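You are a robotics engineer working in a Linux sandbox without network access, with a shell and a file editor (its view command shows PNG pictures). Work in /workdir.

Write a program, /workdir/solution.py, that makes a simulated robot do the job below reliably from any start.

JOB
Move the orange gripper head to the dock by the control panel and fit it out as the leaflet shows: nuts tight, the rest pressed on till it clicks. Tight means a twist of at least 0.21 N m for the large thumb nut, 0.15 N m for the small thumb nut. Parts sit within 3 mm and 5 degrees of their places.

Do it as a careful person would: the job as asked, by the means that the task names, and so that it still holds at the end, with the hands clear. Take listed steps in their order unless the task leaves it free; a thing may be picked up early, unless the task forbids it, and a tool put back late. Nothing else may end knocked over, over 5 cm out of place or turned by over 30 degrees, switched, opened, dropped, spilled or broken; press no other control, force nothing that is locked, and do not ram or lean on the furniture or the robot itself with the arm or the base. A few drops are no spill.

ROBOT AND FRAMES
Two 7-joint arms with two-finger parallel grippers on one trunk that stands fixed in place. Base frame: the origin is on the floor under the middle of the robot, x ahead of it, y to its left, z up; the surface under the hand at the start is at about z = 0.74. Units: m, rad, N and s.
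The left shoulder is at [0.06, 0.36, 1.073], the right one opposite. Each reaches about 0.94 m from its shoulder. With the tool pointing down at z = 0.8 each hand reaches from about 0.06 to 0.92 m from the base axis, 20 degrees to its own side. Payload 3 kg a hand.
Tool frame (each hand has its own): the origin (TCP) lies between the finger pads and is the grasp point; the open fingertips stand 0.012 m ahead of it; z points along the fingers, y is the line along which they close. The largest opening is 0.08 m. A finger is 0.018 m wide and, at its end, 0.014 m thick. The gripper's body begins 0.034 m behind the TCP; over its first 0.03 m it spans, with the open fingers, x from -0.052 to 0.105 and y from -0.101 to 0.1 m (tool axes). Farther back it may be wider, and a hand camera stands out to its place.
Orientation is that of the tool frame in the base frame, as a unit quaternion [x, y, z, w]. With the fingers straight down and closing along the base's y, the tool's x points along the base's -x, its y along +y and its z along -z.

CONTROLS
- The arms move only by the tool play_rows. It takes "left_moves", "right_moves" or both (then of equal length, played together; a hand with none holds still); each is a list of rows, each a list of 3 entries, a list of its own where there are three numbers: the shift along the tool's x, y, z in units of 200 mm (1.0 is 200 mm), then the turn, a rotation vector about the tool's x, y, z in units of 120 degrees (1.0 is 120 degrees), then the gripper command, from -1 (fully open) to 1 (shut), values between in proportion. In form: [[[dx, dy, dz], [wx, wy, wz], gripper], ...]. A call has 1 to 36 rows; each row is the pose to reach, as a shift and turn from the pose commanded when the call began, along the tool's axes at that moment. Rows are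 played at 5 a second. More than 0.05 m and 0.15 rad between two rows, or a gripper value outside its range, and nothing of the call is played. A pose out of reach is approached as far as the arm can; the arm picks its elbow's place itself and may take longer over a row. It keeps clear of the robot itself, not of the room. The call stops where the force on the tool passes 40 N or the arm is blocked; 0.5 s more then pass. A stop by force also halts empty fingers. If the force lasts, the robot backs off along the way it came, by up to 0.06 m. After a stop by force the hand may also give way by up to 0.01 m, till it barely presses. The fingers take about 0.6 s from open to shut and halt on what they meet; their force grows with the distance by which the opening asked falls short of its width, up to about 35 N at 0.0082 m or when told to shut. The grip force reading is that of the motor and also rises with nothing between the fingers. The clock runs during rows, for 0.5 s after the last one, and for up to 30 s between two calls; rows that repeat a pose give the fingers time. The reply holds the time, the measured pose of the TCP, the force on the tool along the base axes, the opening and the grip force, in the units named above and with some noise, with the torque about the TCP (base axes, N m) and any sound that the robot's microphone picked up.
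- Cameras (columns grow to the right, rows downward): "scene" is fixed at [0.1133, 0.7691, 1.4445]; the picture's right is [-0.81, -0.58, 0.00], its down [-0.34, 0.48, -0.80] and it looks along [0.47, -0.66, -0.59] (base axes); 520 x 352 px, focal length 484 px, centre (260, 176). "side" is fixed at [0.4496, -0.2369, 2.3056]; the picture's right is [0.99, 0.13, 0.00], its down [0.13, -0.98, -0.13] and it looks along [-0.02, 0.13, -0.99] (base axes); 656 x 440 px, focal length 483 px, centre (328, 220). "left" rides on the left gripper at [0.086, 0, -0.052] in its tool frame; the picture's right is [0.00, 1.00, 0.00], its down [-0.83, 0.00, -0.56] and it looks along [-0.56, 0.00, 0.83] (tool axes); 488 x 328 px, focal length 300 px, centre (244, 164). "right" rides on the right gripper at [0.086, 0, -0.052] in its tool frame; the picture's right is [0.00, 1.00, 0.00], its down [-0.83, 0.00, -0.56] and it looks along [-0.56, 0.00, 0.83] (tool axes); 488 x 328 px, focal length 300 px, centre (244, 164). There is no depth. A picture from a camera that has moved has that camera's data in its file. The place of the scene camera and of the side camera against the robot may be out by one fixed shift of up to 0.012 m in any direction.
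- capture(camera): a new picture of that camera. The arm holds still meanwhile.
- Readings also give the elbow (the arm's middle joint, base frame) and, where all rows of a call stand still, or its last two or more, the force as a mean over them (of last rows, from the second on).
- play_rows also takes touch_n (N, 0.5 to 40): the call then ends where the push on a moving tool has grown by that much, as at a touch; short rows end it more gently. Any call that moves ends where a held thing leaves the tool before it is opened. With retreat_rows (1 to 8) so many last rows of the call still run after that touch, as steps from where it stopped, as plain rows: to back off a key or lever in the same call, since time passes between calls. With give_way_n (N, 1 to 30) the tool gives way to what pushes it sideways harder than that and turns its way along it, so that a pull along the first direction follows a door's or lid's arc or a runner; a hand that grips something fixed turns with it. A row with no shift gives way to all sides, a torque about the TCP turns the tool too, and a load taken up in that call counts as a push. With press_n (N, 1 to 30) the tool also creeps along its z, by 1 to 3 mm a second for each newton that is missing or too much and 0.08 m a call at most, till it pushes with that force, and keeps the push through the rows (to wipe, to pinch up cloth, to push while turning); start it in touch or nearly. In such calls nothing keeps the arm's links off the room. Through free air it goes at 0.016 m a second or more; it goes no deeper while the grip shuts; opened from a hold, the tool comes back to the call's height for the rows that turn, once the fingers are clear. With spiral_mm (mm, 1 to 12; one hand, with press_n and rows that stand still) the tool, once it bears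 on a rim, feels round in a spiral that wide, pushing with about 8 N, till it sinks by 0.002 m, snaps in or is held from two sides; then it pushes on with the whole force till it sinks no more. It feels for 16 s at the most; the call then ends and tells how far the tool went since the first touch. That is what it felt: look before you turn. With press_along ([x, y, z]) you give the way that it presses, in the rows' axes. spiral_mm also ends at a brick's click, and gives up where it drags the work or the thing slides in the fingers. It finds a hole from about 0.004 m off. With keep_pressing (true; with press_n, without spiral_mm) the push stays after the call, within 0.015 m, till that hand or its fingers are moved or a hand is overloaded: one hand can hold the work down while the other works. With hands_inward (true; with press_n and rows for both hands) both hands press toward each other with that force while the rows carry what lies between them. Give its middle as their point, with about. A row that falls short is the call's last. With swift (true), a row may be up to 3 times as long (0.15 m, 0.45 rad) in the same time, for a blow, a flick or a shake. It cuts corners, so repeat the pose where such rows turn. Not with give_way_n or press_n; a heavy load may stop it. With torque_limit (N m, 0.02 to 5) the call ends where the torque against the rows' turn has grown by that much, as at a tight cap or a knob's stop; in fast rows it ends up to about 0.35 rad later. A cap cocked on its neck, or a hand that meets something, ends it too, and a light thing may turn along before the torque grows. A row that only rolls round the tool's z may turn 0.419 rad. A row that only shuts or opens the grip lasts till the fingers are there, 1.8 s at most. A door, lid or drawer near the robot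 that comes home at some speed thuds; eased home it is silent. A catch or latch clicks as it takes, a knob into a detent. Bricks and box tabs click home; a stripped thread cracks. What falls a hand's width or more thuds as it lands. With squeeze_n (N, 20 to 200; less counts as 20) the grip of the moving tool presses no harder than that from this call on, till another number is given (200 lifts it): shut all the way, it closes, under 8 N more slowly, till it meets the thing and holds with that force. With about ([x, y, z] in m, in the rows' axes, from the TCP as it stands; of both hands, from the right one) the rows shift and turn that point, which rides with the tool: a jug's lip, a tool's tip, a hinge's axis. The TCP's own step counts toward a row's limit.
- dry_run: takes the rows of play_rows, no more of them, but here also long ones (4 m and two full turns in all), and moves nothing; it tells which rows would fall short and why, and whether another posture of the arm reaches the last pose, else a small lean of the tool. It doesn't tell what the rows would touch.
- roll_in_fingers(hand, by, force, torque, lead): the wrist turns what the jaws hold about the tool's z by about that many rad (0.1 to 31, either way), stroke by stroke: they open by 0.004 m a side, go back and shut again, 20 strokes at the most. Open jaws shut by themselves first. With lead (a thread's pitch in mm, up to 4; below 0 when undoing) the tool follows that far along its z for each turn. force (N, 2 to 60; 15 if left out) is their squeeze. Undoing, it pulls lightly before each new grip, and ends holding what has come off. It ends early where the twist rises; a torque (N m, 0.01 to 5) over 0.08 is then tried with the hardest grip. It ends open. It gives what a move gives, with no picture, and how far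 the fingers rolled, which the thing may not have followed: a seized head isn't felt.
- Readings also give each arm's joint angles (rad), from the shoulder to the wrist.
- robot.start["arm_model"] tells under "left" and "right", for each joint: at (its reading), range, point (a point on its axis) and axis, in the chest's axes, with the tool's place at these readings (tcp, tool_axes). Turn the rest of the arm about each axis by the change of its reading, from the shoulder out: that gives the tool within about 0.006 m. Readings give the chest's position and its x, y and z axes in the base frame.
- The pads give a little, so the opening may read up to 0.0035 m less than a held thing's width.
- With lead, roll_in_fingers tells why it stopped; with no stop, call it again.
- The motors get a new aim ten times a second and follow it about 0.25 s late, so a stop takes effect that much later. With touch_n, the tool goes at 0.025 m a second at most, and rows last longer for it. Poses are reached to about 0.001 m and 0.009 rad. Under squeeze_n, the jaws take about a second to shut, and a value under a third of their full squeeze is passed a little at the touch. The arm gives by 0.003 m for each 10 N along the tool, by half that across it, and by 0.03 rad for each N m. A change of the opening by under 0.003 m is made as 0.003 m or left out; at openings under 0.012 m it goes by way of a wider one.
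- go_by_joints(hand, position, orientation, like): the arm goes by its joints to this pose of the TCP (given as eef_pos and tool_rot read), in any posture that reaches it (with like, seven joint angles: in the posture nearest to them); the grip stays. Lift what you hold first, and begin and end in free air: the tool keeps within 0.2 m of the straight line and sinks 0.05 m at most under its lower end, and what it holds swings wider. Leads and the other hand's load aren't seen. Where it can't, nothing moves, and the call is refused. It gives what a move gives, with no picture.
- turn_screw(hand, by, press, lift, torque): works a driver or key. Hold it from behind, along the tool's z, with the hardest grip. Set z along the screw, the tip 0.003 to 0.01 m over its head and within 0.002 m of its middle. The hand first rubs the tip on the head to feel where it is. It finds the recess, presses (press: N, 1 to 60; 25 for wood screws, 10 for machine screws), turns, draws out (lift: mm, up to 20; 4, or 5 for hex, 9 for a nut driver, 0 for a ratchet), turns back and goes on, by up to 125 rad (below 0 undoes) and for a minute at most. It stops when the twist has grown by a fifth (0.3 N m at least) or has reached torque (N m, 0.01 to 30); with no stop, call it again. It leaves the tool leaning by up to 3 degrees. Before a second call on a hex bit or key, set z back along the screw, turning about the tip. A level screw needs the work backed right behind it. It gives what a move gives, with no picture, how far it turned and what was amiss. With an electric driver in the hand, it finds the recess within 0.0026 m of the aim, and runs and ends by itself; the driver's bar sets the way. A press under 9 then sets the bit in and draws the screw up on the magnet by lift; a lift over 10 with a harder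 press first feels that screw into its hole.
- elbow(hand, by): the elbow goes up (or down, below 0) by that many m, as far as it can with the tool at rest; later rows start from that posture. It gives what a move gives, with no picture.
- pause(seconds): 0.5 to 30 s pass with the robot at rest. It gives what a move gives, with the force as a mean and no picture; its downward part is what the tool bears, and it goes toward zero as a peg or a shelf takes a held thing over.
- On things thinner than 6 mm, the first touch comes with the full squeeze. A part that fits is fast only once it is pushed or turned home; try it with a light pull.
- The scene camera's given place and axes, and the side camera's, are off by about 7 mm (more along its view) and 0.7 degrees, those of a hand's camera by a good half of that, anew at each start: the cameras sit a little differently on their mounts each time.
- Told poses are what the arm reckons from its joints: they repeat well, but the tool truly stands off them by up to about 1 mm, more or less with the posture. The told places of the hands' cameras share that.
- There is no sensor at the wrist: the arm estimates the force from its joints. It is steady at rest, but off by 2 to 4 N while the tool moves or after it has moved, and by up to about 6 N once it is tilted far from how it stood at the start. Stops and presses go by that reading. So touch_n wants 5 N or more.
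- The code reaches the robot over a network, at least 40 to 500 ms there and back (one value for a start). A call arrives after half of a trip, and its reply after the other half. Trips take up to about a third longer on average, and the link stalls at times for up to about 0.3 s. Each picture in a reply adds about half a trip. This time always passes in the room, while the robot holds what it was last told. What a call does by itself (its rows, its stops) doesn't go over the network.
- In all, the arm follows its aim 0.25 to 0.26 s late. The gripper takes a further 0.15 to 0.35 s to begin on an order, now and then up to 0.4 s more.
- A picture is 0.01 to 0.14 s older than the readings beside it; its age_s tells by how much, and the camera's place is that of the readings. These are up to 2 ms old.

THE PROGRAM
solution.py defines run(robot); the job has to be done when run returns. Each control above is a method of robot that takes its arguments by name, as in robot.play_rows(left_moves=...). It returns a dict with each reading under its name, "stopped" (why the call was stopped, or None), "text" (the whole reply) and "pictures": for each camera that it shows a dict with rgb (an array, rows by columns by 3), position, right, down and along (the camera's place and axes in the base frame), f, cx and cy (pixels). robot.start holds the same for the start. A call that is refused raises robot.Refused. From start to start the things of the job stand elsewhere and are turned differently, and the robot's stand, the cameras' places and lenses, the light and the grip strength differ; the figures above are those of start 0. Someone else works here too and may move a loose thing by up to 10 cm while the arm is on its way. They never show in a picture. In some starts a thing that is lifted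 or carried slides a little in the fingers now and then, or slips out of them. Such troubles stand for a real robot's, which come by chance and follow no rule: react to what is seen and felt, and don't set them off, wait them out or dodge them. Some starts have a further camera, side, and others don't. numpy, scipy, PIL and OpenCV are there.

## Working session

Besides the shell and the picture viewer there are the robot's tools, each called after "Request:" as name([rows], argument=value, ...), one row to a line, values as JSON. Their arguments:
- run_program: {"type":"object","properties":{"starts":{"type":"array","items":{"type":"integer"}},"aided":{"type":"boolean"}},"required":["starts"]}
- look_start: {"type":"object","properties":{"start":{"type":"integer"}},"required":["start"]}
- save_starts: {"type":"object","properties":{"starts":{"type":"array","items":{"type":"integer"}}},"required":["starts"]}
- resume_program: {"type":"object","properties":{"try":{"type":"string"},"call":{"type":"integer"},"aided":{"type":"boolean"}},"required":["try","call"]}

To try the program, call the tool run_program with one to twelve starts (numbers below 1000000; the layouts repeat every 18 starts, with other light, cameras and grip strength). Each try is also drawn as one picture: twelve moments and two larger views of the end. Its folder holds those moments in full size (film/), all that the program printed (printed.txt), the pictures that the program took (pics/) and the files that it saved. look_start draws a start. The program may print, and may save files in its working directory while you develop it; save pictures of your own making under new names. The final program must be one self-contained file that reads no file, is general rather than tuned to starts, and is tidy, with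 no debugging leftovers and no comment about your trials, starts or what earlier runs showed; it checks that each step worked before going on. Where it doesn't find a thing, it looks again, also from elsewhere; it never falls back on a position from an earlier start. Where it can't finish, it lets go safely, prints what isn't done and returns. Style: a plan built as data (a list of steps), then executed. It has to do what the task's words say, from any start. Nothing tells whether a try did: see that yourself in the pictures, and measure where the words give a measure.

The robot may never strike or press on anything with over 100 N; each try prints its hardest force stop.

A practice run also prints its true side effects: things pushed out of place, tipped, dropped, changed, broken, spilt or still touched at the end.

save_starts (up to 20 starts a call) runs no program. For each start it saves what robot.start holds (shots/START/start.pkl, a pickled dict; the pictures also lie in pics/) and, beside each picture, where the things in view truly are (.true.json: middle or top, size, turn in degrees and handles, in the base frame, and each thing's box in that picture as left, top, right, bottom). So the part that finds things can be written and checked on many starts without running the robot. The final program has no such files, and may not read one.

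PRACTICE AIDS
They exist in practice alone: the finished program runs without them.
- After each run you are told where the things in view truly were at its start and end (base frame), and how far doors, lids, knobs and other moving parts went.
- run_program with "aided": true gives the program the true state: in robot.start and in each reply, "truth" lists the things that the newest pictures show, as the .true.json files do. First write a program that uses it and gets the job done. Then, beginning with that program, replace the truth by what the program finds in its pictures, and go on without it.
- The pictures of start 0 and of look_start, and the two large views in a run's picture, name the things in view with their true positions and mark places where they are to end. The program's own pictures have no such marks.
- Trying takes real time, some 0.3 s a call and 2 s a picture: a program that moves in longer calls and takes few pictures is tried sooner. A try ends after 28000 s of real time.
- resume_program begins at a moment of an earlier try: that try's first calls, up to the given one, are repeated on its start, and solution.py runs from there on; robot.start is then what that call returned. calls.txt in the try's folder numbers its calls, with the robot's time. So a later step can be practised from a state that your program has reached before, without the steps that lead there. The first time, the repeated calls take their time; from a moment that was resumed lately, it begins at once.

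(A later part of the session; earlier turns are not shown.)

```bash
cd /workdir; cat src/40_bench.py src/45_plan.py src/47_choose.py
```

```text
# ---------------------------------------------------------------- room for the hand

CORNER = np.array([0.15, -0.85])
COARSE, FINE = 0.01, 0.0025
LEVELS = np.arange(0, 0.28, 0.015)
VOXELS = np.stack(np.meshgrid(CORNER[0] + COARSE * np.arange(100), CORNER[1] + COARSE * np.arange(170),
                              TABLE + LEVELS, indexing="ij"), -1).astype(np.float32)


def hand_boxes(opening):
    """Boxes that cover the hand and all behind it: least and most x, least and most |y|, and most z."""
    half = opening * 500
    return millimetres([(-9, 9, half, half + 14.5, 12), (-10, 10, half, half + 21, -10),
                        (-10, 10, half, half + 27, -20), (-22, 22, -1, 101, -34), (-54, 0, -1, 17, -44),
                        (0, 108, -1, 14, -48), (-54, 108, -1, 35, -64), (-60, 60, -1, 60, -95)])


def load_box(load):
    x, y, z = np.vstack(load.pieces).T
    return np.array([[x.min(), x.max(), -1, abs(y).max(), z.max()]])


def clearance(tool, boxes, cloud):
    """The least gap between each box on the tool and the points; below zero where they overlap."""
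    x, y, z = ((cloud - tool[:3, 3]) @ tool[:3, :3]).T[:, :, None]
    gaps = np.maximum.reduce([boxes[:, 0] - x, x - boxes[:, 1], boxes[:, 2] - abs(y), abs(y) - boxes[:, 3],
                              z - boxes[:, 4]])
    return gaps.min(0, initial=0.05)


def near_hand(tool, cloud):
    """The points on the tops of things that a hand may meet; for a leaning hand, points on their sides too."""
    cloud = cloud[(abs(cloud[:, :2] - tool[:2, 3]) < 0.17 + 0.15 * tilt_of(tool)).all(1)]
    heights = tool[2, 3] + np.arange(0, 0.13, 0.03) if tilt_of(tool) > 0.1 else ()
    return np.vstack([cloud, *(cloud[cloud[:, 2] > z] * (1, 1, 0) + (0, 0, z) for z in heights)])


def screened(tool, point, cloud):
    """Whether something stands between the hand's camera and a part at this point."""
    line = (tool @ CAMERA_ON_TOOL)[:3, 3] - point
    run = length(line[:2]) + 1e-6
    along = (cloud[:, :2] - point[:2]) @ line[:2] / run
    over = cloud - point - np.minimum(along / run, 1)[:, None] * line
    return bool(np.any((along > 0.018) & (np.hypot(over[:, 0], over[:, 1]) < 0.007) & (over[:, 2] > -0.003)))


def lowest(tool, boxes):
    """The height of the hand's lowest corner over the bench."""
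    corners = [(x, y, box[4]) for box in boxes for x in box[:2] for y in (-box[3], box[3])]
    return apply(tool, corners)[:, 2].min() - TABLE


def tops(part):
    """Points that cover the top of each piece of the part."""
    points = []
    for piece in part.pieces:
        low = piece[:, :2].min(0)
        outline = cv2.convexHull(np.round((piece[:, :2] - low) / FINE).astype(np.int32))
        area = cv2.fillConvexPoly(np.zeros(outline.max((0, 1))[::-1] + 1, np.uint8), outline, 1)
        inside = cv2.erode(area, disc(1), borderValue=0)
        inside[::3, ::3] = 0
        spots = low + np.argwhere(area > inside)[:, ::-1] * FINE
        points.append(np.column_stack([spots, np.full(len(spots), piece[:, 2].max())]))
    return np.vstack(points)


def passes_for(shot, sighting, part):
    """Whether what was sighted in the picture may just be this part."""
    pixel = shot.project(apply(sighting.frame, [sighting.kind.centre]))
    alike = sighting.kind.colours[0] == part.kind.colours[0]
    return length(sighting.middle - part.middle) < 0.025 or alike and not shot.outside(pixel, part.pieces[0], 0)[0]


class Bench:
    """What is known to stand on the bench, and where the air was seen to be free.

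    astray are parts that are no longer where they were, and bumps are tool poses at which a hand met something.
    """

    def __init__(self):
        self.fixed, self.loose, self.astray, self.bumps = [], [], [], []
        self.free = np.zeros(VOXELS.shape[:3], bool)
        self.bare = np.zeros(VOXELS.shape[:2], bool)

    def take_in(self, shots):
        """Bring the loose parts and the free air up to date."""
        for shot in shots:
            self.loose = [part for part in self.loose if not self.gone(shot, part)]
        if not self.of_kind(HEAD, self.fixed):
            self.follow_head(shots)
        known = self.fixed + [part for part in self.loose if part.kind is HEAD or not part.standing]
        seen = {part: shot for shot in shots for part in find_parts(shot, known)}
        while seen:
            first = max(seen, key=lambda part: part.score)
            group = {part: seen.pop(part) for part in list(seen) if passes_for(seen[part], part, first)}
            best = max(group, key=lambda a: a.score + sum(b.score ** 4 for b in group if b.kind is a.kind))
            self.enter(best, [part for part in self.loose if passes_for(group[best], best, part)], known)
        for shot in shots:
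            self.carve(shot)

    def enter(self, new, rivals, known):
        """Put a sighting in the place of the same part, or of other ones there that were less sure."""
        same = sorted(self.of_kind(new.kind, rivals), key=lambda part: apart(part.frame, new.frame))[:1]
        rivals = same or rivals
        if all(part not in known and new.score > (0.55 if same else part.score) for part in rivals):
            new.score = max(part.score for part in [new] + same)
            self.loose = [part for part in self.loose if part not in rivals] + [new]

    @staticmethod
    def of_kind(kind, parts):
        return [part for part in parts if part.kind is kind]

    def forget(self, part):
        self.loose = [other for other in self.loose if other is not part]

    def lacks(self, kind):
        """Whether fewer parts of this kind are known than the plan takes."""
        return len(self.of_kind(kind, self.fixed + self.loose)) < len(self.of_kind(kind, assembled(self.fixed[0])))

    def filled(self, seat):
        return any(apart(part.frame, seat.frame) < 0.012 for part in self.of_kind(seat.kind, self.fixed))

    def follow_head(self, shots):
        for guess in [part.frame for part in self.of_kind(HEAD, self.loose)] + [None]:
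            guess = find_head(shots) if guess is None else guess
            views = [shot for shot in shots if guess is not None
                     and shot.shows(shot.project(apply(guess, HEAD.pieces[0]))).mean() > 0.5]
            frame, share = fit_head(views, guess) if views else (None, 0.0)
            if share > 0.5:
                self.loose = [part for part in self.loose if part.kind is not HEAD] + [Part(HEAD, frame, share)]
                return

    @staticmethod
    def gone(shot, part):
        pixels = shot.project(np.vstack(part.pieces))
        return shot.shows(pixels).mean() > 0.7 and shot.masks["bench"][shot.paint(part.pieces) > 0].mean() > 0.6

    def carve(self, shot):
        """All air before the bare bench and before known things is free."""
        known = cv2.dilate(shot.paint([piece for part in self.fixed + self.loose for piece in part.pieces]), disc(6))
        clear = cv2.morphologyEx(shot.masks["bench"] | known & (shot.blind == 0), cv2.MORPH_CLOSE, disc(1))
        clear = cv2.erode(clear, disc(2), borderValue=0)
        pixels = shot.project(VOXELS)
        self.free |= shot.sample(clear, pixels, cv2.INTER_NEAREST) > 0
        self.bare |= shot.sample(clear & shot.masks["bench"], pixels[:, :, 0], cv2.INTER_NEAREST) > 0

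    def heights(self):
        """How high unknown things may stand on each cell; past the bench's front and ends nothing does."""
        heights = np.where(self.free.any(2), LEVELS[self.free.argmax(2)], LEVELS[-1])
        rows, columns = np.nonzero(self.free[..., 0])
        if len(rows):
            heights[:int(np.percentile(rows, 0.5)) + 2] = 0
            heights[:, :int(np.percentile(columns, 0.3)) + 2] = 0
        return heights

    def unknown(self):
        """Points on the top of what is not known to be free."""
        heights = self.heights()
        return np.column_stack([CORNER + np.argwhere(heights > 0) * COARSE, TABLE + heights[heights > 0]])

    def known(self, without=None):
        """Points on the top of the dock and the parts."""
        return np.vstack([np.zeros((0, 3))] + [tops(part) for part in self.fixed + self.loose if part is not without])

    def spacing(self):
        """For each cell, how far the bench is bare round it."""
        bare = cv2.morphologyEx(self.bare.astype(np.uint8), cv2.MORPH_CLOSE, disc(1))
        bare[tuple(np.round((self.known()[:, :2] - CORNER) / COARSE).astype(int).T)] = 0
        return COARSE * cv2.distanceTransform(bare, cv2.DIST_L2, 5)


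# ---------------------------------------------------------------- the plan

@dataclass(eq=False)
class Step:
    """Put a part of one kind on each seat (x, y, z in mm, and a yaw) of each base.

    lead_in is the length in mm of the stud or pin that the part goes over; means names
    the method of Job that makes it fast, and settings are passed to that.
    """
    kind: Kind
    base: Kind
    seats: list
    lead_in: float
    means: str
    settings: tuple = ()

    def seats_on(self, parts):
        return [Seat(part, level(*millimetres(seat[:3]), seat[3]), self.kind)
                for part in parts if part.kind is self.base for seat in self.seats]


@dataclass(eq=False)
class Seat:
    base: Part
    offset: np.ndarray
    kind: Kind

    @property
    def frame(self):
        return self.base.frame @ self.offset


@dataclass
class Thread:
    pitch: float
    length: float
    torque: float


PLAN = [
    Step(HEAD, DOCK, [(0, 0, 0, math.pi / 2)], 21, "lay_on"),
    Step(LARGE_NUT, HEAD, [(0, -68, 8, 0), (0, 68, 8, 0)], 13, "screw_on", (Thread(0.00125, 0.0075, 0.21),)),
    Step(FINGER, HEAD, [(44, 0, 61, 0), (-44, 0, 61, math.pi)], 26, "lay_on"),
    Step(SMALL_NUT, HEAD, [(58, 0, 75, 0), (-58, 0, 75, 0)], 12, "screw_on", (Thread(0.001, 0.006, 0.15),)),
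    Step(PUSHER, HEAD, [(0, 0, 55, 0)], 13, "press_on"),
    Step(TIP, FINGER, [(-17, -30, 14, 0), (-17, 30, 14, 0)], 14, "press_on"),
    Step(COUPLING, HEAD, [(93, 0, 30, 0), (-93, 0, 30, 0)], 13, "press_on"),
]


def assembled(dock):
    """All parts as they will stand in the end."""
    parts = [dock]
    for step in PLAN:
        parts += [Part(step.kind, seat.frame) for seat in step.seats_on(parts)]
    return parts[1:]


# ---------------------------------------------------------------- choosing arms and grips

GRIP_PLAY, RELEASE_PLAY = 0.016, 0.010
RISKY = 8


@dataclass(eq=False)
class Move:
    """A way to take a part to a target (a seat or a place on the bench); hold is its pose in the tool frame."""
    cost: float
    arm: Arm
    part: Part
    hold: np.ndarray
    target: object = None


def holds_about(kind, point, leans, asides=(0,), depths=(0,)):
    """Holds, each with a cost: the tool leans about a point of the part, which lies aside of the TCP and beyond it."""
    return [(150 * abs(aside) + 50 * depth,
             inverse(level(*point, yaw) @ DOWN @ pose(rotvec=(0, lean, 0)) @ level(aside, 0, -depth)))
            for yaw in ((0, math.pi) if kind.symmetry == 1 else (0,))
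            for lean in leans for aside in asides for depth in depths]


def plain_holds(part):
    return holds_about(part.kind, part.kind.grip_point, [0])


def leaning_holds(part):
    return [hold for lean in (0, -0.18, -0.35, -0.47, 0.25, 0.5, 0.7)
            for hold in holds_about(part.kind, part.kind.grip_point, [lean], (0, -0.004, 0.004), [0.004 * abs(lean)])]


def all_round_holds(part):
    """Holds from every side on which the part itself leaves room for the hand."""
    kind = part.kind
    body = np.vstack([tops(Part(kind, np.eye(4))) * (1, 1, share) for share in (0, 0.5, 1)])
    holds = holds_about(kind, kind.middles[0], np.arange(-31, 32) / 10, (0, -0.004, 0.004), (0.003, 0.006, 0.009))
    return [(cost, hold) for cost, hold in holds
            if clearance(inverse(hold), hand_boxes(kind.width + 0.004), body).min() > 0.001]


def rough_holds(part):
    """Holds from above in any direction; the part turns as the fingers close."""
    x, y, z = apply(part.frame, part.kind.middles[0])
    holds = [inverse(tool_at(x, y, z + depth, yaw, lean)) @ part.frame for depth in (0.003, 0.006, 0.009)
             for yaw in np.arange(0, 2 * math.pi, math.pi / 12) for lean in (0, -0.3, 0.4)]
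    return [(100 * (span(part.kind, hold) - part.kind.width), hold) for hold in holds
            if span(part.kind, hold) < FULL_OPENING - 0.008]


def is_square(kind, hold):
    """Whether the pads lie flat on the sides that the part is meant to be held by."""
    return abs(hold[1, 2]) < 0.1 if kind.round else abs(hold[1, 1]) > 0.99


def span(kind, hold):
    """How far the fingers must be open to go over the part."""
    if is_square(kind, hold):
        return kind.width
    return 2 * abs(apply(hold, kind.points)[:, 1]).max()


def centred(part):
    """The part's pose over the point of the bench under its middle."""
    return level(*-part.middle[:2], -TABLE) @ part.frame


def releases(kind, hold):
    """The best ways to let go of a part held so: nearly upright, and on its side. Each is a cost and a pose."""
    upright, lying = [], []
    for lean in np.arange(-12, 24) / 20:
        tool = tool_at(0, 0, TABLE, 0, lean)
        tool = raised(tool, TABLE - Part(kind, tool @ hold).bottom)
        fall = max(0.0, 0.0025 - lowest(tool, hand_boxes(span(kind, hold) + GRIP_PLAY)))
        frame = centred(Part(kind, raised(tool @ hold, fall)))
        tilt, cost = math.acos(np.clip(frame[2, 2], -1, 1)), 500 * fall + 3 * abs(lean)
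        if fall < 0.007 and tilt < kind.safe_tilt:
            upright.append((cost + 6 * tilt / kind.safe_tilt, frame))
        elif fall < 0.007 and abs(tilt - math.pi / 2) < 0.7:
            lying.append((cost + 15 + 12 * abs(tilt - math.pi / 2), frame))
    return [min(options, key=lambda option: option[0]) for options in (upright, lying) if options]


class Room:
    """Rates tool poses by how easily an arm gets there among the things on the bench."""

    def __init__(self, bench, without=None, extra=()):
        self.known = np.vstack([bench.known(without), *map(tops, extra)])
        self.unknown, self.bumps = bench.unknown(), bench.bumps

    def cost(self, arm, tool, opening, watched):
        """RISKY or more where the hand may meet something; it should also see the watched point."""
        boxes = hand_boxes(opening)
        strain = arm.strain(tool) if lowest(tool, boxes) > 0.0015 else math.inf
        if strain > 3 * RISKY:
            return math.inf
        known = near_hand(tool, self.known)
        gaps = clearance(tool, boxes, known)
        if gaps.min() < -0.002:
            return math.inf
        gaps = np.minimum(gaps - 0.0005, clearance(tool, boxes, near_hand(tool, self.unknown)) + 0.005)
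        crowding = np.sum(np.maximum(0, 1 - gaps / 0.015) ** 2)
        risks = int(gaps.min() < 0) + sum(apart(tool, bump) < 0.012 and length(rotvec_of(inverse(bump) @ tool)) < 0.4
                                          for bump in self.bumps)
        return strain + crowding + 1.5 * screened(tool, watched, known) + RISKY * risks

    def easiest(self, arm, thing, hold, play):
        """The least cost of having the part, held so, where the thing is, and the tool's pose for it."""
        opening, middle = min(FULL_OPENING, span(thing.kind, hold) + play), Part(thing.kind, thing.frame).middle
        tools = [thing.frame @ spin @ inverse(hold) for spin in thing.kind.spins]
        return min(((self.cost(arm, tool, opening, middle), tool) for tool in tools), key=lambda pair: pair[0])

    def sweep(self, arm, tool, opening):
        """The lowest and highest turn about the tool's axis between which the hand is free."""
        boxes, known = hand_boxes(opening), near_hand(tool, self.known)

        def limit(way):
            for turn in way * np.arange(0.03, 2.6, 0.03):
                turned_tool = tool @ level(0, 0, 0, turn)
                if abs(arm.wrist(tool) - turn) > WRIST_RANGE or clearance(turned_tool, boxes, known).min() < 0.003:
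                    break
            return turn - way * 0.03

        low, high = limit(-1), limit(1)
        excess = max(0.0, high - low - 2.5) / (high - low + 1e-9)
        return low * (1 - excess), high * (1 - excess)


class Chooser:
    """Chooses which arm takes which part where, and how it holds it."""

    def __init__(self, bench, arms):
        self.bench, self.arms = bench, arms

    def picks(self, parts, holds, limit=math.inf, extra=()):
        """The ways to take up one of the parts that cost less than the limit, the easiest first."""
        moves = [Move(cost + room.easiest(arm, part, hold, GRIP_PLAY)[0], arm, part, hold)
                 for part in parts for room in [Room(self.bench, part, extra)]
                 for cost, hold in holds(part) for arm in self.arms]
        return sorted((move for move in moves if move.cost < limit), key=lambda move: move.cost)

    @staticmethod
    def best(picks, targets, room):
        """The easiest of the picks that goes on to one of the targets, or None."""
        moves = [replace(pick, target=target,
                         cost=pick.cost + room.easiest(pick.arm, target, pick.hold, RELEASE_PLAY)[0])
                 for pick in picks for target in targets]
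        return min((move for move in moves if move.cost < math.inf), key=lambda move: move.cost, default=None)

    def next_move(self, parts, seats, limit):
        """A move straight to a seat, or else one that makes way for that, or None."""
        upright = [part for part in parts if part.upright or part.kind is HEAD]
        fallen = [part for part in parts if part not in upright]
        return (self.best(self.picks(upright, plain_holds, limit), seats, Room(self.bench))
                or self.righting(self.picks(fallen, all_round_holds, limit + 3))
                or self.rescue(self.picks(fallen, rough_holds, limit + 3))
                or self.way_round(parts, limit))

    def relay(self, picks):
        """A move to a stand on the bare bench from which the part can go straight to a seat, or None."""
        if not picks:
            return None
        kind, finished = picks[0].part.kind, assembled(self.bench.fixed[0])
        room, later = Room(self.bench), Room(self.bench, extra=finished)
        seats = [seat for seat in Bench.of_kind(kind, finished) if not self.bench.filled(seat)]
        onward = [(arm, hold) for arm in self.arms for _, hold in plain_holds(picks[0].part)
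                  if any(room.easiest(arm, seat, hold, RELEASE_PLAY)[0] < math.inf for seat in seats)]
        for group in ([pick for pick in picks if pick.cost < picks[0].cost + 1], picks):
            for stand in self.stands(kind, picks[0].part.middle):
                if any(later.easiest(arm, stand, hold, GRIP_PLAY)[0] < 1.5 for arm, hold in onward):
                    move = self.best(group, [stand], room)
                    if move and move.cost < group[-1].cost + RISKY:
                        return move
        return None

    def righting(self, picks):
        """A move that stands a fallen part up, or else lays it so that the next move can, or None."""
        options = [(pick.cost + cost, pick, rest) for pick in picks for cost, rest in releases(pick.part.kind, pick.hold)]
        tried = set()
        for cost, pick, rest in sorted(options, key=lambda option: option[0]):
            sort = (pick.arm, round(4 * (rest @ inverse(pick.hold))[2, 0]), rest[2, 2] > 0.5)
            target = None if sort in tried else self.landing(pick, rest)
            tried.add(sort)
            if target:
                return replace(pick, cost=cost, target=target)
        return None

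    def rescue(self, picks):
        """A move that takes a part to a roomy place as it lies, or None."""
        for pick in picks[:3]:
            target = self.landing(pick, raised(centred(pick.part), TABLE + 0.001 - pick.part.bottom))
            if target:
                return replace(pick, target=target)
        return None

    def landing(self, pick, rest):
        """A roomy place to let go of the part in this pose, best with its top away from the arm, or None."""
        arm, kind, room = pick.arm, pick.part.kind, Room(self.bench, pick.part)
        turns = [level(0, 0, 0, yaw) @ rest for yaw in np.arange(0, 2 * math.pi, math.pi / 9)]
        opening = min(FULL_OPENING, span(kind, pick.hold) + GRIP_PLAY)

        def cost(target):
            backward = 1 - math.cos(math.atan2(target.frame[1, 2], target.frame[0, 2]) - arm.bearing(target.frame))
            return (room.cost(arm, target.frame @ inverse(pick.hold), opening, target.middle)
                    + 0.7 * backward * (rest[2, 2] < 0.5))

        cells, spots, ratings = self.rated_spots(pick.part.middle, 0.04 if kind.round else 0.06)
        ratings += 30 * np.maximum(0, 0.09 - self.bench.spacing()[tuple(cells.T)])
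        for spot in spots[np.argsort(ratings)]:
            target = min((Part(kind, level(*spot, TABLE) @ turn) for turn in turns), key=cost)
            if cost(target) < 3 * tilt_of(rest @ inverse(pick.hold)) + 3:
                return target
        return None

    def rated_spots(self, near, least):
        """The cells with so much bare bench round them, their places, and how handy and near these are."""
        cells = 2 * np.argwhere(self.bench.spacing()[::2, ::2] > least)
        spots = CORNER + COARSE * cells
        stretches = np.max([np.linalg.norm(spots - arm.shoulder[:2], axis=1) for arm in self.arms], 0)
        return cells, spots, 4 * np.maximum(stretches, 0.68) + np.linalg.norm(spots - near[:2], axis=1)

    def stands(self, kind, near):
        """Where a part could stand on the bare bench: the roomy, handy and near places first."""
        spacing = self.bench.spacing()
        cells, spots, ratings = self.rated_spots(near, 0.02)
        options = []
        for yaw in [0] if kind.round else np.arange(0, 2 * math.pi, math.pi / 6):
            footprint = np.round(tops(Part(kind, level(0, 0, 0, yaw)))[:, :2] / COARSE).astype(int)
            under = np.clip(cells[:, None] + np.unique(footprint, axis=0), 0, np.array(spacing.shape) - 1)
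            gaps = spacing[under[..., 0], under[..., 1]].min(1)
            options += [(rating + 10 * max(0, 0.05 - gap), *spot, yaw)
                        for rating, gap, spot in zip(ratings, gaps, spots) if gap > 0.015]
        return (Part(kind, level(x, y, TABLE, yaw)) for _, x, y, yaw in sorted(options))

    def way_round(self, parts, limit):
        """A move that brings one of the parts to a better place, or else takes a neighbour out of its way."""
        def gap(other):
            return min(apart(other.frame, part.frame) for part in parts)

        neighbours = sorted((other for other in self.bench.loose if 0 < gap(other) < 0.1), key=gap)
        groups = [[part for part in group if part.upright] for group in [parts] + [[other] for other in neighbours]]
        return next(filter(None, (self.relay(self.picks(group, leaning_holds, limit)) for group in groups)), None)

    def hemmed_in(self, part):
        """Whether the part will be hard to get at once the steps up to its own are done."""
        finished = assembled(self.bench.fixed[0])
        before = finished[:max(i for i, other in enumerate(finished) if other.kind is part.kind)]
        now, later = (min((pick.cost for pick in self.picks([part], leaning_holds, extra=extra)), default=math.inf)
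                      for extra in ((), before))
        return later > now + 1.5
```

```bash
cd /workdir; cat src/50_job.py; cat dev/rec.py
```

```text
# ---------------------------------------------------------------- the job

HOVER = 0.09
DOCK_SEARCH = [(0.58, 0.05), (0.7, 0.2), (0.45, 0.2), (0.45, -0.1), (0.7, -0.15), (0.55, 0.45), (0.55, -0.4)]
# Yaw from the arm's bearing, lean, distance, and aim to the side.
CALIBRATION_VIEWS = [(0, 0.6, 0.3, 0), (0, 0.6, 0.3, 0.11), (1.2, 0.3, 0.3, 0), (1.2, 0, 0.34, 0), (0, 0, 0.32, 0),
                     (-1.2, 0, 0.34, 0), (-1.2, 0.45, 0.3, 0)]
# Aim ahead of the dock, distance and lean; then the aims to the side for each arm.
SURVEY_ROWS = [(-0.1, 0.38, 0.5), (0.18, 0.42, 0.15)]
SURVEY_COLUMNS = {"left": (0.08, 0.36), "right": (-0.2, -0.47)}
TRIES, MOVES = 10, 16


class Job:
    def __init__(self, robot):
        self.arms = [Arm(robot, "left"), Arm(robot, "right")]
        self.bench = Bench()
        self.chooser = Chooser(self.bench, self.arms)

    # ------------------------------------------------------------ moving about

    def fly(self, arm, goal, opening=None):
        """Take the hand to goal over everything on the bench, the other hand making room first."""
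        for other in self.arms:
            if other is not arm or (arm.contorted and not arm.load):
                self.park(other)
        self.route(arm, goal, opening or arm.asked_opening)

    def park(self, arm):
        if apart(arm.pose, arm.home) > 0.02:
            self.route(arm, arm.home, arm.asked_opening)
        if arm.contorted or apart(arm.pose, arm.home) > 0.02:
            note("unwind", joints=np.array(arm.joints))  #dev
            arm.unwind()

    def route(self, arm, goal, opening):
        """Go up as far as needed, across with the tool straight unless it is high, and down."""
        cloud = np.vstack([self.bench.known(), self.bench.unknown()])
        boxes = np.vstack([hand_boxes(max(opening, arm.opening))] + ([load_box(arm.load)] if arm.load else []))
        for z in [*np.arange(TABLE, TRAVEL_Z, 0.01), TRAVEL_Z]:
            first, last = (at_height(tool, max(z, tool[2, 3])) for tool in (arm.pose, goal))
            across = [arm.within_reach(straightened(tool)) if tool[2, 3] < TRAVEL_Z + 0.001 and tilt_of(tool) > 0.2
                      else tool for tool in (first, last)] + [last]
            way = (tool for a, b in zip([first] + across, across) for tool in arm.path(a, b, 0.015))
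            if all(lowest(tool, boxes) > 0.02 and clearance(tool, boxes, near_hand(tool, cloud)).min() > 0.015
                   for tool in way):
                break
        up = arm.path(arm.pose, first, 0.02) + [first] if first[2, 3] > arm.pose[2, 3] + 0.001 else []
        down = [last] * 2 + arm.path(last, goal, 0.02) if last[2, 3] > goal[2, 3] + 0.001 else []
        across = [b for a, b in zip([first] + across, across) if b is not a]
        stops = [(tool, arm.asked_opening) for tool in up] + [(tool, opening) for tool in across + down]
        if not arm.follow(stops, 0.025 if arm.load else 0.04):
            raise Trouble("the hand was stopped on its way")
        arm.raise_elbow()

    def approach(self, arm, tool, above, opening=None):
        """Fly to a pose above the one that the tool is to take; remember it if the arm does not get there."""
        self.fly(arm, above, opening)
        if not arm.is_at(above, 0.02):
            self.bench.bumps.append(tool)
            raise Trouble("the hand cannot get there")

    def view(self, arm, tool):
        self.fly(arm, tool, FULL_OPENING)
        return arm.look()

    # ------------------------------------------------------------ looking about

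    def nearest_arm(self, point):
        return min(self.arms, key=lambda arm: abs(length(np.asarray(point)[:2] - arm.shoulder[:2]) - 0.45))

    def get_bearings(self):
        """Find the dock, calibrate both cameras on it and find the parts."""
        shots, dock = [], None
        for spot in DOCK_SEARCH:
            arm = self.nearest_arm(spot)
            shots.append(self.view(arm, arm.aimed_at((*spot, TABLE), 0.42, 0, 0.3)))
            dock = find_dock(shots)
            if dock is not None:
                break
        else:
            raise Trouble("the dock was not found")
        for arm in self.arms:
            shots, dock = self.calibrate(arm, dock)
            shots += self.survey(arm, dock)
            self.bench.fixed = self.bench.fixed or [Part(DOCK, dock), *find_fixtures(shots, dock)]
            self.bench.take_in(shots)

    def calibrate(self, arm, dock):
        for farther in (0, 0.03):
            shots = []
            for yaw, lean, distance, side in CALIBRATION_VIEWS:
                yaw += arm.bearing(dock)
                aim = apply(level(*dock[:3, 3], yaw), (0, side, 0))
                shots.append(self.view(arm, arm.aimed_at(aim, distance + farther, yaw, lean)))
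            frame, share = calibrate(arm, shots, dock)
            note("calibrated", arm=arm.name, mount=arm.mount, dock=frame, share=share)  #dev
            if share > 0.6:
                arm.bench_tones = np.median([shot.bench_tones for shot in shots], 0)
                note("tones", arm=arm.name, tones=arm.bench_tones)  #dev
                return shots, frame
        raise Trouble(f"the {arm.name} camera could not be calibrated")

    def survey(self, arm, middle):
        """Pictures of this arm's half of the bench."""
        x, y = middle[:2, 3]
        return [self.view(arm, arm.aimed_at((x + ahead, y + side, TABLE), distance, 0, lean))
                for i, side in enumerate(SURVEY_COLUMNS[arm.name])
                for ahead, distance, lean in SURVEY_ROWS[::-1 if i % 2 else 1]]

    def views_round(self, point):
        """Wide pictures of a place from three sides."""
        arm = self.nearest_arm(point)
        return [self.view(arm, arm.aimed_at((*point[:2], TABLE), 0.38, arm.bearing(pose(point)) + yaw, lean))
                for yaw, lean in ((0.9, 0.1), (0, 0.45), (-0.9, 0.1))]

    def close_views(self, point):
        """Pictures of a place from all round, each from as near as there is room."""
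        arm, room = self.nearest_arm(point), Room(self.bench)
        shots = []
        for wrist in (-2.25, -0.75, 0.75, 2.25):
            yaw = arm.bearing(pose(point)) + wrist - arm.side * math.pi / 4
            tools = [arm.aimed_at(point, distance, yaw + turn, lean) for distance in (0.19, 0.24, 0.3, 0.38)
                     for lean in (0, 0.3) for turn in (0, -0.35, 0.35)]
            costs = [room.cost(arm, raised(tool, -0.015), FULL_OPENING, point) + 0.04 * i for i, tool in enumerate(tools)]
            if min(costs) < RISKY:
                shots.append(self.view(arm, tools[np.argmin(costs)]))
        return shots

    def wide_views(self, near):
        """Sets of pictures that range ever farther from a point."""
        yield self.views_round(near)
        for shift in ((0, 0), (0.06, 0.12), (-0.05, -0.12)):
            for arm in sorted(self.arms, key=lambda arm: arm is not self.nearest_arm(near)):
                yield self.survey(arm, level(*shift, 0) @ self.bench.fixed[0].frame)

    def discounted(self, shots, kind):
        for shot in shots:
            self.bench.carve(shot)
            shot.discount(self.bench.fixed + self.bench.loose, kind.colours[0])
        return shots

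    def examine(self, kind, point):
        """Look closely for a part that may lie in any way near a point; tells whether it was found."""
        if kind is HEAD:
            self.bench.take_in(self.views_round(point))
            return bool(Bench.of_kind(HEAD, self.bench.loose))
        part = identify(self.discounted(self.close_views(point), kind), kind, point)
        note("examined", kind=kind.name, near=point, seen=part and part.frame, up=part and part.frame[2, 2], score=part and part.score, state=self)  #dev
        if part and length(part.middle - point) > 0.05 and not (part.standing and part.score > 0.75):
            again = identify(self.discounted(self.close_views(part.middle), kind), kind, part.middle)
            note("again", kind=kind.name, seen=again and again.frame, up=again and again.frame[2, 2], score=again and again.score)  #dev
            part = again and max(part, again, key=lambda fit: fit.score)
        if part:
            self.bench.loose.append(part)
        return bool(part)

    def locate(self, kind, near):
        """Find a missing part: close to where it should be, or else wherever wider views hint at it."""
        tried = [np.r_[near[:2], TABLE + 0.015]]
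        if self.examine(kind, tried[0]):
            return
        for shots in self.wide_views(near):
            for spot in hints(self.discounted(shots, kind), kind)[:5]:
                if min(length(spot - other) for other in tried) > 0.04:
                    tried.append(spot)
                    if self.examine(kind, spot):
                        return
        raise Trouble(f"no {kind.name} was found")

    def loose_parts(self, kind):
        """The parts of this kind on the bench, after looking for all that have gone astray."""
        while self.bench.astray:
            part = self.bench.astray.pop()
            if self.bench.lacks(part.kind):
                self.locate(part.kind, part.middle)
        if not Bench.of_kind(kind, self.bench.loose):
            self.locate(kind, self.bench.fixed[0].middle)
        return Bench.of_kind(kind, self.bench.loose)

    @staticmethod
    def refit(shots, part, shift, turn, hidden_by=()):
        """The part where its edges are in the pictures, with the share of them found as its score."""
        covers = [piece for other in hidden_by for piece in other.pieces]
        return Part(part.kind, *fit_pose(shots, part.edges, part.frame, shift, turn, (8, 4, 2, 2), covers))

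    def above(self, part):
        return [other for other in self.bench.fixed if other is not part and other.middle[2] > part.middle[2] - 0.002]

    def track(self, shot, part, shift):
        """The resting part, shifted and turned along the bench to where the picture has it."""
        tilt = 0.02 if part.kind is HEAD else FIXED
        yaw = FIXED if part.kind.round and tilt_of(part.frame) < 0.12 else 0.05
        eye = shot.camera[:3, 3]
        before = [other for other in self.bench.loose if length(other.middle - eye) < length(part.middle - eye)]
        return self.refit([shot], part, (shift, shift, tilt / 10), (tilt, tilt, yaw), before)

    # ------------------------------------------------------------ taking up and putting down

    def lose(self, part, why):
        """Give the part up for lost, to be looked for afresh."""
        self.bench.forget(part)
        self.bench.astray.append(part)
        raise Trouble(f"the {part.kind.name} {why}")

    def spot(self, shot, part):
        """The loose part as this picture shows it, known by its colours or else by its edges."""
        self.bench.take_in([shot])
        seen = [other for other in Bench.of_kind(part.kind, self.bench.loose)
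                if other is not part and apart(other.frame, part.frame) < 0.012]
        note("hover", kind=part.kind.name, was=part.frame, seen=[(p.frame, p.score) for p in seen])  #dev
        if seen:
            return seen[0]
        found = self.track(shot, part, 0.004)
        note("tracked", kind=part.kind.name, seen=found.frame, share=found.score)  #dev
        if found.score < 0.45:
            self.lose(part, "is not where it was")
        self.bench.forget(part)
        self.bench.loose.append(found)
        return found

    def grasp_pose(self, arm, part, hold):
        cost, tool = Room(self.bench, part).easiest(arm, part, hold, GRIP_PLAY)
        if cost == math.inf:
            raise Trouble(f"there is no room to grip the {part.kind.name}")
        return tool

    def pick(self, move):
        """Look at the part from above, straddle it, look again, grip it and check the grip."""
        arm, part, kind = move.arm, move.part, move.part.kind
        back, opening = level(0, 0, -HOVER), min(FULL_OPENING, span(kind, move.hold) + GRIP_PLAY)

        def back_off(why):
            self.bench.bumps.append(tool)
            arm.grip(opening)
            arm.move(tool @ back, 0.02)
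            self.lose(part, why)

        tool = self.grasp_pose(arm, part, move.hold)
        self.approach(arm, tool, tool @ back, opening)
        part = self.spot(arm.look(), part)
        tool = self.grasp_pose(arm, part, move.hold)
        if not arm.is_at(tool @ back, 0.02):
            self.approach(arm, tool, tool @ back)
        arm.move(tool @ back)
        arm.move(tool, 0.005, touch_n=7)
        if not arm.is_at(tool, 0.003):
            back_off("could not be got at")
        close = self.track(arm.look(), part, 0.003)
        note("close", kind=kind.name, was=part.frame, seen=close.frame, share=close.score)  #dev
        if close.score < 0.4 or length(close.middle - part.middle) > 0.005:
            back_off("is not between the fingers")
        arm.settle(close.frame @ inverse(part.frame) @ tool)
        held = inverse(arm.pose) @ close.frame
        held[1, 3] -= apply(held, kind.middles[0])[1]
        arm.grip(SHUT)
        note("gripped", kind=kind.name, held=held, opening=arm.opening)  #dev
        if arm.opening < 0.008 or (is_square(kind, move.hold) and abs(arm.opening + 0.001 - kind.width) > 0.003):
            back_off("was not gripped well")
        self.bench.forget(part)
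        arm.load, arm.load_width = Part(kind, held), arm.opening

    @staticmethod
    def let_go(arm, play, rise):
        part, width = arm.carried, span(arm.load.kind, arm.load.frame)
        arm.load = None
        arm.grip(min(FULL_OPENING, width + play))
        arm.move(arm.pose @ level(0, 0, -rise), 0.02)
        return part

    def measure_load(self, arm, shot):
        """Bring the load's place in the fingers up to date, as it may have slid down; tells whether it was seen."""
        load = arm.carried
        turn = (0.01, 0.01, FIXED) if load.kind.round else (0.03, 0.03, 0.02)
        fits = [self.refit([shot], Part(load.kind, raised(load.frame, -slide)), (0.0007, 0.0007, 0.003), turn)
                for slide in (0, 0.004, 0.008)]
        seen = max(fits, key=lambda fit: fit.score - 10 * length(fit.middle - load.middle))
        note("in hand", kind=load.kind.name, change=seen.middle - load.middle, share=seen.score, held=arm.load.frame, seen=seen.frame)  #dev
        if not arm.holding:
            raise Trouble(f"the {load.kind.name} has left the fingers")
        if seen.score > 0.4:
            arm.load = Part(load.kind, inverse(arm.pose) @ seen.frame)
        return seen.score > 0.4

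    def bring_over(self, arm, target, height):
        """Carry the load over the target, so high that the camera sees it; gives the spin chosen for it."""
        room = Room(self.bench)
        cost, tool = room.easiest(arm, target, arm.load.frame, RELEASE_PLAY)
        if cost == math.inf:
            raise Trouble(f"there is no room to put the {target.kind.name} down")
        over = raised(tool, height)
        while screened(over, apply(over, arm.load.frame[:3, 3]), room.known):
            over = raised(over, 0.01)
        self.approach(arm, tool, over)
        return inverse(target.frame) @ tool @ arm.load.frame

    def put_down(self, arm, target):
        """Set the load on the bench; unless it then stands as planned, it has to be looked at."""
        spin = self.bring_over(arm, target, 0.045)
        seen = self.measure_load(arm, arm.look())
        tool = target.frame @ spin @ inverse(arm.load.frame)
        arm.move(raised(tool, 0.04))
        for touch in (6, 10):
            if not arm.is_at(tool, 0.004):
                arm.move(raised(tool, -0.0005), 0.005, touch_n=touch)
        note("put", kind=target.kind.name, tool=tool, at=arm.pose, joints=np.array(arm.joints))  #dev
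        sure = seen and arm.holding and target.standing and tilt_of(tool) < 0.75 and arm.is_at(tool, 0.002)
        part = self.let_go(arm, GRIP_PLAY, 0.07)
        if sure:
            self.bench.loose.append(Part(part.kind, level(*part.middle[:2], TABLE, yaw_of(target.frame))))
        else:
            self.bench.astray.append(part)

    # ------------------------------------------------------------ fitting parts

    def fit_on(self, arm, step, seat):
        """Bring the load onto its seat, make it fast, let go and check it."""
        lead_in = step.lead_in / 1000
        spin = self.bring_over(arm, seat, lead_in + 0.008)
        shot = arm.look()
        if not self.measure_load(arm, shot):
            raise Trouble(f"the {step.kind.name} does not sit in the fingers as it should")
        if seat.base.kind is not DOCK:
            turn = (0.002, 0.002, 0.03 if seat.base.kind is FINGER else 0.005)
            base = self.refit([shot], seat.base, (0.001, 0.001, 0.0003), turn, self.above(seat.base) + [arm.carried])
            note("base", kind=base.kind.name, was=seat.base.frame, seen=base.frame, share=base.score)  #dev
            if base.score > 0.5:
                seat = replace(seat, base=base)
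        tool = seat.frame @ spin @ inverse(arm.load.frame)
        arm.settle(raised(tool, lead_in + 0.003))
        arm.heard = ""
        arm.move(raised(tool, -0.001), 0.004, touch_n=7)
        note("lowered", kind=step.kind.name, tool=tool, at=arm.pose, seat=seat.frame)  #dev
        getattr(self, step.means)(arm, seat.frame[2, 3], *step.settings)
        self.let_go(arm, RELEASE_PLAY, 0.1 if step.kind is HEAD else 0.06)
        self.check_seated(arm, Part(step.kind, seat.frame))

    def check_seated(self, arm, part):
        """See the part on its seat, from above or else from all round, and count it as fixed."""
        turn = (0.005, 0.005, FIXED if part.kind.round else 0.04)
        for look in (lambda: [arm.look()], lambda: self.close_views(part.middle)):
            seen = self.refit(look(), part, (0.002, 0.002, 0.0005), turn, self.above(part))
            note("seated", kind=part.kind.name, was=part.frame, seen=seen.frame, share=seen.score)  #dev
            if seen.score > 0.35 and length(seen.middle - part.middle) < 0.003:
                frame = level(*seen.frame[:2, 3], part.frame[2, 3], yaw_of(seen.frame))
                self.bench.fixed.append(part if part.kind.round else Part(part.kind, frame))
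                return
        self.lose(part, "is not seen on its seat")

    def sink(self, arm, z, force):
        """Feel for the hole unless the load is down at z already, and check that it gets there."""
        if arm.holding and arm.carried.frame[2, 3] > z + 0.001:
            arm.feel_in(force)
            note("pressed", z=z, at=arm.carried.frame, heard=arm.heard)  #dev
        if arm.carried.frame[2, 3] > z + 0.002:
            self.measure_load(arm, arm.look())
        if arm.carried.frame[2, 3] > z + 0.002 or not arm.holding:
            raise Trouble(f"the {arm.load.kind.name} does not go on")

    def lay_on(self, arm, z):
        self.sink(arm, z, 12)

    def press_on(self, arm, z):
        """Feel for the pin and press till the click."""
        for push, force in ((arm.feel_in, 26), (arm.press, 30), (arm.feel_in, 30)):
            if arm.holding:
                push(force)
                note("pressed", z=z, at=arm.carried.frame, heard=arm.heard)  #dev
            if arm.holding and "snap" in arm.heard:
                return
        raise Trouble(f"the {arm.load.kind.name} did not click")

    def screw_on(self, arm, z, thread):
        """Set the nut on its thread, run it down in light strokes and tighten it."""
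        self.sink(arm, z + thread.length, 8)
        width = arm.load.kind.width
        wide = width + 0.009
        seated = tool_at(*arm.carried.middle[:2], z + arm.load.kind.grip_point[2], yaw_of(arm.pose))
        low, high = Room(self.bench).sweep(arm, seated, wide)
        note("sweep", low=low, high=high)  #dev
        if high - low < 0.3:
            raise Trouble("there is no room to turn the nut")
        arm.grip(wide)
        arm.move(raised(seated, thread.length) @ level(0, 0, 0, high))
        rise = thread.pitch * (high - low) / (2 * math.pi)
        turns = np.linspace(0, low - high, math.ceil((high - low) / 0.41) + 1)
        stroke = [(level(0, 0, 0, turn), wide) for turn in (*turns, turns[-1])]
        stroke += [(level(0, 0, rise * (1 - turn / turns[-1]), turn), width - 0.0045) for turn in turns[::-1]]
        for _ in range(int((thread.length - 0.0005) / rise)):
            if arm.rows(stroke)["stopped"]:
                break
        note("stroked", at=arm.pose, seated=seated)  #dev
        begin = seated @ level(0, 0, 0, low)
        for count in range(math.ceil(thread.length / rise)):
            arm.grip(wide)
            arm.move(begin)
            rose = arm.roll(high - low, thread)
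            note("rolled", rose=rose, at=arm.pose)  #dev
            if rose or count * (high - low) > 5:
                arm.grip(wide)
                arm.move(begin)
                if self.tighten(arm, high - low) > thread.torque:
                    return
        raise Trouble("the nut does not get tight")

    @staticmethod
    def tighten(arm, sweep):
        """Turn on in small steps with the hardest grip, till the fingers slide; gives the twist reached."""
        def twists(count, step, opening):
            return [arm.rows([(level(0, 0, 0, step), opening)])[arm.name + "_torque"][2] for _ in range(count)]

        idle = twists(6, 0.03, arm.asked_opening)
        arm.grip(SHUT)
        readings = twists(min(12, int((sweep - 0.18) / 0.045)), 0.045, SHUT)
        note("twists", idle=np.array(idle), readings=np.array(readings))  #dev
        return np.convolve(readings, np.ones(4) / 4, "valid").max() - np.mean(idle[3:])

    # ------------------------------------------------------------ carrying out the plan

    def clear_dock(self):
        """Move parts away that would be hard to get at later."""
        for kind in SMALL_KINDS:
            for part in self.loose_parts(kind):
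                move = (part in self.bench.loose and self.chooser.hemmed_in(part)
                        and self.chooser.way_round([part], RISKY))
                if move:
                    note("relay", kind=move.part.kind.name, arm=move.arm.name, cost=move.cost, to=move.target.frame, state=self)  #dev
                    self.pick(move)
                    self.put_down(move.arm, move.target)

    def choose(self, kind, seats):
        """The next move towards the seats; a risky one only if a closer look shows no better way."""
        move = self.chooser.next_move(self.loose_parts(kind), seats, RISKY)
        if move is None:
            note("doubt", kind=kind.name)  #dev
            self.bench.take_in(self.views_round(self.loose_parts(kind)[0].middle))
            parts = self.loose_parts(kind)
            move = self.chooser.next_move(parts, seats, RISKY) or self.chooser.next_move(parts, seats, math.inf)
        if move is None:
            raise Trouble(f"the {kind.name} is out of reach")
        return move

    def carry_out(self, step):
        for _ in range(MOVES):
            seats = [seat for seat in step.seats_on(self.bench.fixed) if not self.bench.filled(seat)]
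            if not seats:
                return
            move = self.choose(step.kind, seats)
            note("move" if move.target in seats else "relay", kind=move.part.kind.name, arm=move.arm.name, cost=move.cost, at=move.part.frame, to=move.target.frame, state=self)  #dev
            self.pick(move)
            if move.target in seats:
                self.fit_on(move.arm, step, move.target)
            else:
                self.put_down(move.arm, move.target)
        raise Trouble(f"the {step.kind.name} cannot be brought to its seat")

    def free_hands(self):
        """After trouble, put down what is still held and note what has been dropped."""
        for arm in self.arms:
            if arm.load and arm.holding:
                arm.move(raised(arm.pose, 0.035), 0.01)
            if arm.load and arm.holding:
                if arm.contorted:
                    self.park(arm)
                held = [Move(0, arm, arm.carried, arm.load.frame)]
                move = self.chooser.relay(held) or self.chooser.righting(held) or self.chooser.rescue(held)
                if move is None:
                    raise Trouble(f"there is no place for the {arm.load.kind.name}")
                self.put_down(arm, move.target)
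            elif arm.load:
                self.bench.astray.append(arm.carried)
                arm.load = None
                arm.move(raised(arm.pose, 0.035), 0.01)

    def persist(self, action, *arguments):
        for _ in range(TRIES):
            try:
                self.free_hands()
                return action(*arguments)
            except Trouble as trouble:
                note("trouble", what=str(trouble))  #dev
                last = trouble
        raise last

    def finish(self):
        """Put down what is held and take the hands away."""
        with suppress(Trouble):
            self.free_hands()
        for arm in self.arms:
            with suppress(Trouble):
                self.park(arm)


def run(robot):
    robot = dev_begin(robot)  #dev
    job = Job(robot)
    steps = list(PLAN)
    try:
        if not dev_resume(job):  #dev
            job.persist(job.get_bearings)  #dedent
            job.persist(job.clear_dock)  #dedent
        while steps:
            job.persist(job.carry_out, steps[0])
            steps.pop(0)
    except (Trouble, robot.Refused) as trouble:
        print(f"Stopped: {trouble}. Not done: {', '.join(step.kind.name for step in steps)}.")
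    job.finish()
    note("end")  #dev


import pickle as _pk, base64 as _b64, zlib as _zl
_R=None; STATE=None
class Recorder:
    def __init__(s, robot):
        s._r=robot; s.start=robot.start; s.Refused=robot.Refused; s.n=0; s.t=robot.start['t']; s.f=open('log.pkl','wb'); s.txt=open('notes.txt','w')
        _pk.dump(('start',{},robot.start),s.f)
    def __getattr__(s,name):
        fn=getattr(s._r,name)
        def call(**kw):
            try: r=fn(**kw)
            except s.Refused as e:
                note('refused',name=name,why=str(e)[:200]); raise
            s.n+=1; _pk.dump((name,kw,r),s.f); s.f.flush()
            if 't' in r: s.t=r['t']
            if r.get('stopped') or r.get('heard'): s.txt.write(f"    {s.n} {name}: {str(r.get('stopped'))[:110]} | {r.get('heard','')}\n")
            return r
        return call
def dev_begin(robot):
    global _R
    _R=Recorder(robot); return _R
def _short(v):
    if isinstance(v,np.ndarray) and v.shape==(4,4): return f"[{v[0,3]*1e3:.1f} {v[1,3]*1e3:.1f} {v[2,3]*1e3:.1f} y{math.degrees(yaw_of(v)):.1f} t{math.degrees(tilt_of(v)):.1f}]"
    if isinstance(v,np.ndarray): return str(v.round(4).tolist())
    if isinstance(v,float): return f"{v:.3f}"
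    if isinstance(v,(list,tuple)): return '('+' '.join(map(_short,v))+')'
    return str(v)
def note(tag,state=None,**kw):
    if _R is None: return
    if state is not None:
        P=lambda ps:[(p.kind.name,p.frame,p.score) for p in ps]
        st=dict(arms=[(a.mount,a.bench_tones,a.asked_opening,a.load and P([a.load])[0]) for a in state.arms],fixed=P(state.bench.fixed),loose=P(state.bench.loose),free=np.packbits(state.bench.free),bare=state.bench.bare)
        _pk.dump(('state',{'call':_R.n},st),_R.f)
    _pk.dump(('note',dict(kw,tag=tag,call=_R.n),None),_R.f); _R.f.flush()
    _R.txt.write(f"{_R.n} t={_R.t:.0f} {tag}: "+' '.join(f'{k}={_short(v)}' for k,v in kw.items())+'\n'); _R.txt.flush()
    if tag in('trouble','refused','end'): print(_R.n,f't={_R.t:.0f}',tag,*kw.values())
def dev_load(job,st):
    K={k.name:k for k in SMALL_KINDS+(HEAD,DOCK)+tuple(p.kind for p in FIXTURES)}; P=lambda ps:[Part(K[n],f,s) for n,f,s in ps]
    for a,(m,t,o,l) in zip(job.arms,st['arms']): a.mount,a.bench_tones,a.asked_opening,a.load=m,t,o,l and P([l])[0]
    b=job.bench; b.fixed,b.loose=P(st['fixed']),P(st['loose']); b.bare=st['bare']; b.free=np.unpackbits(st['free'])[:b.free.size].reshape(b.free.shape)>0
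def dev_resume(job):
    if STATE is None: return False
    dev_load(job,_pk.loads(_zl.decompress(_b64.b64decode(STATE)))); return True
```

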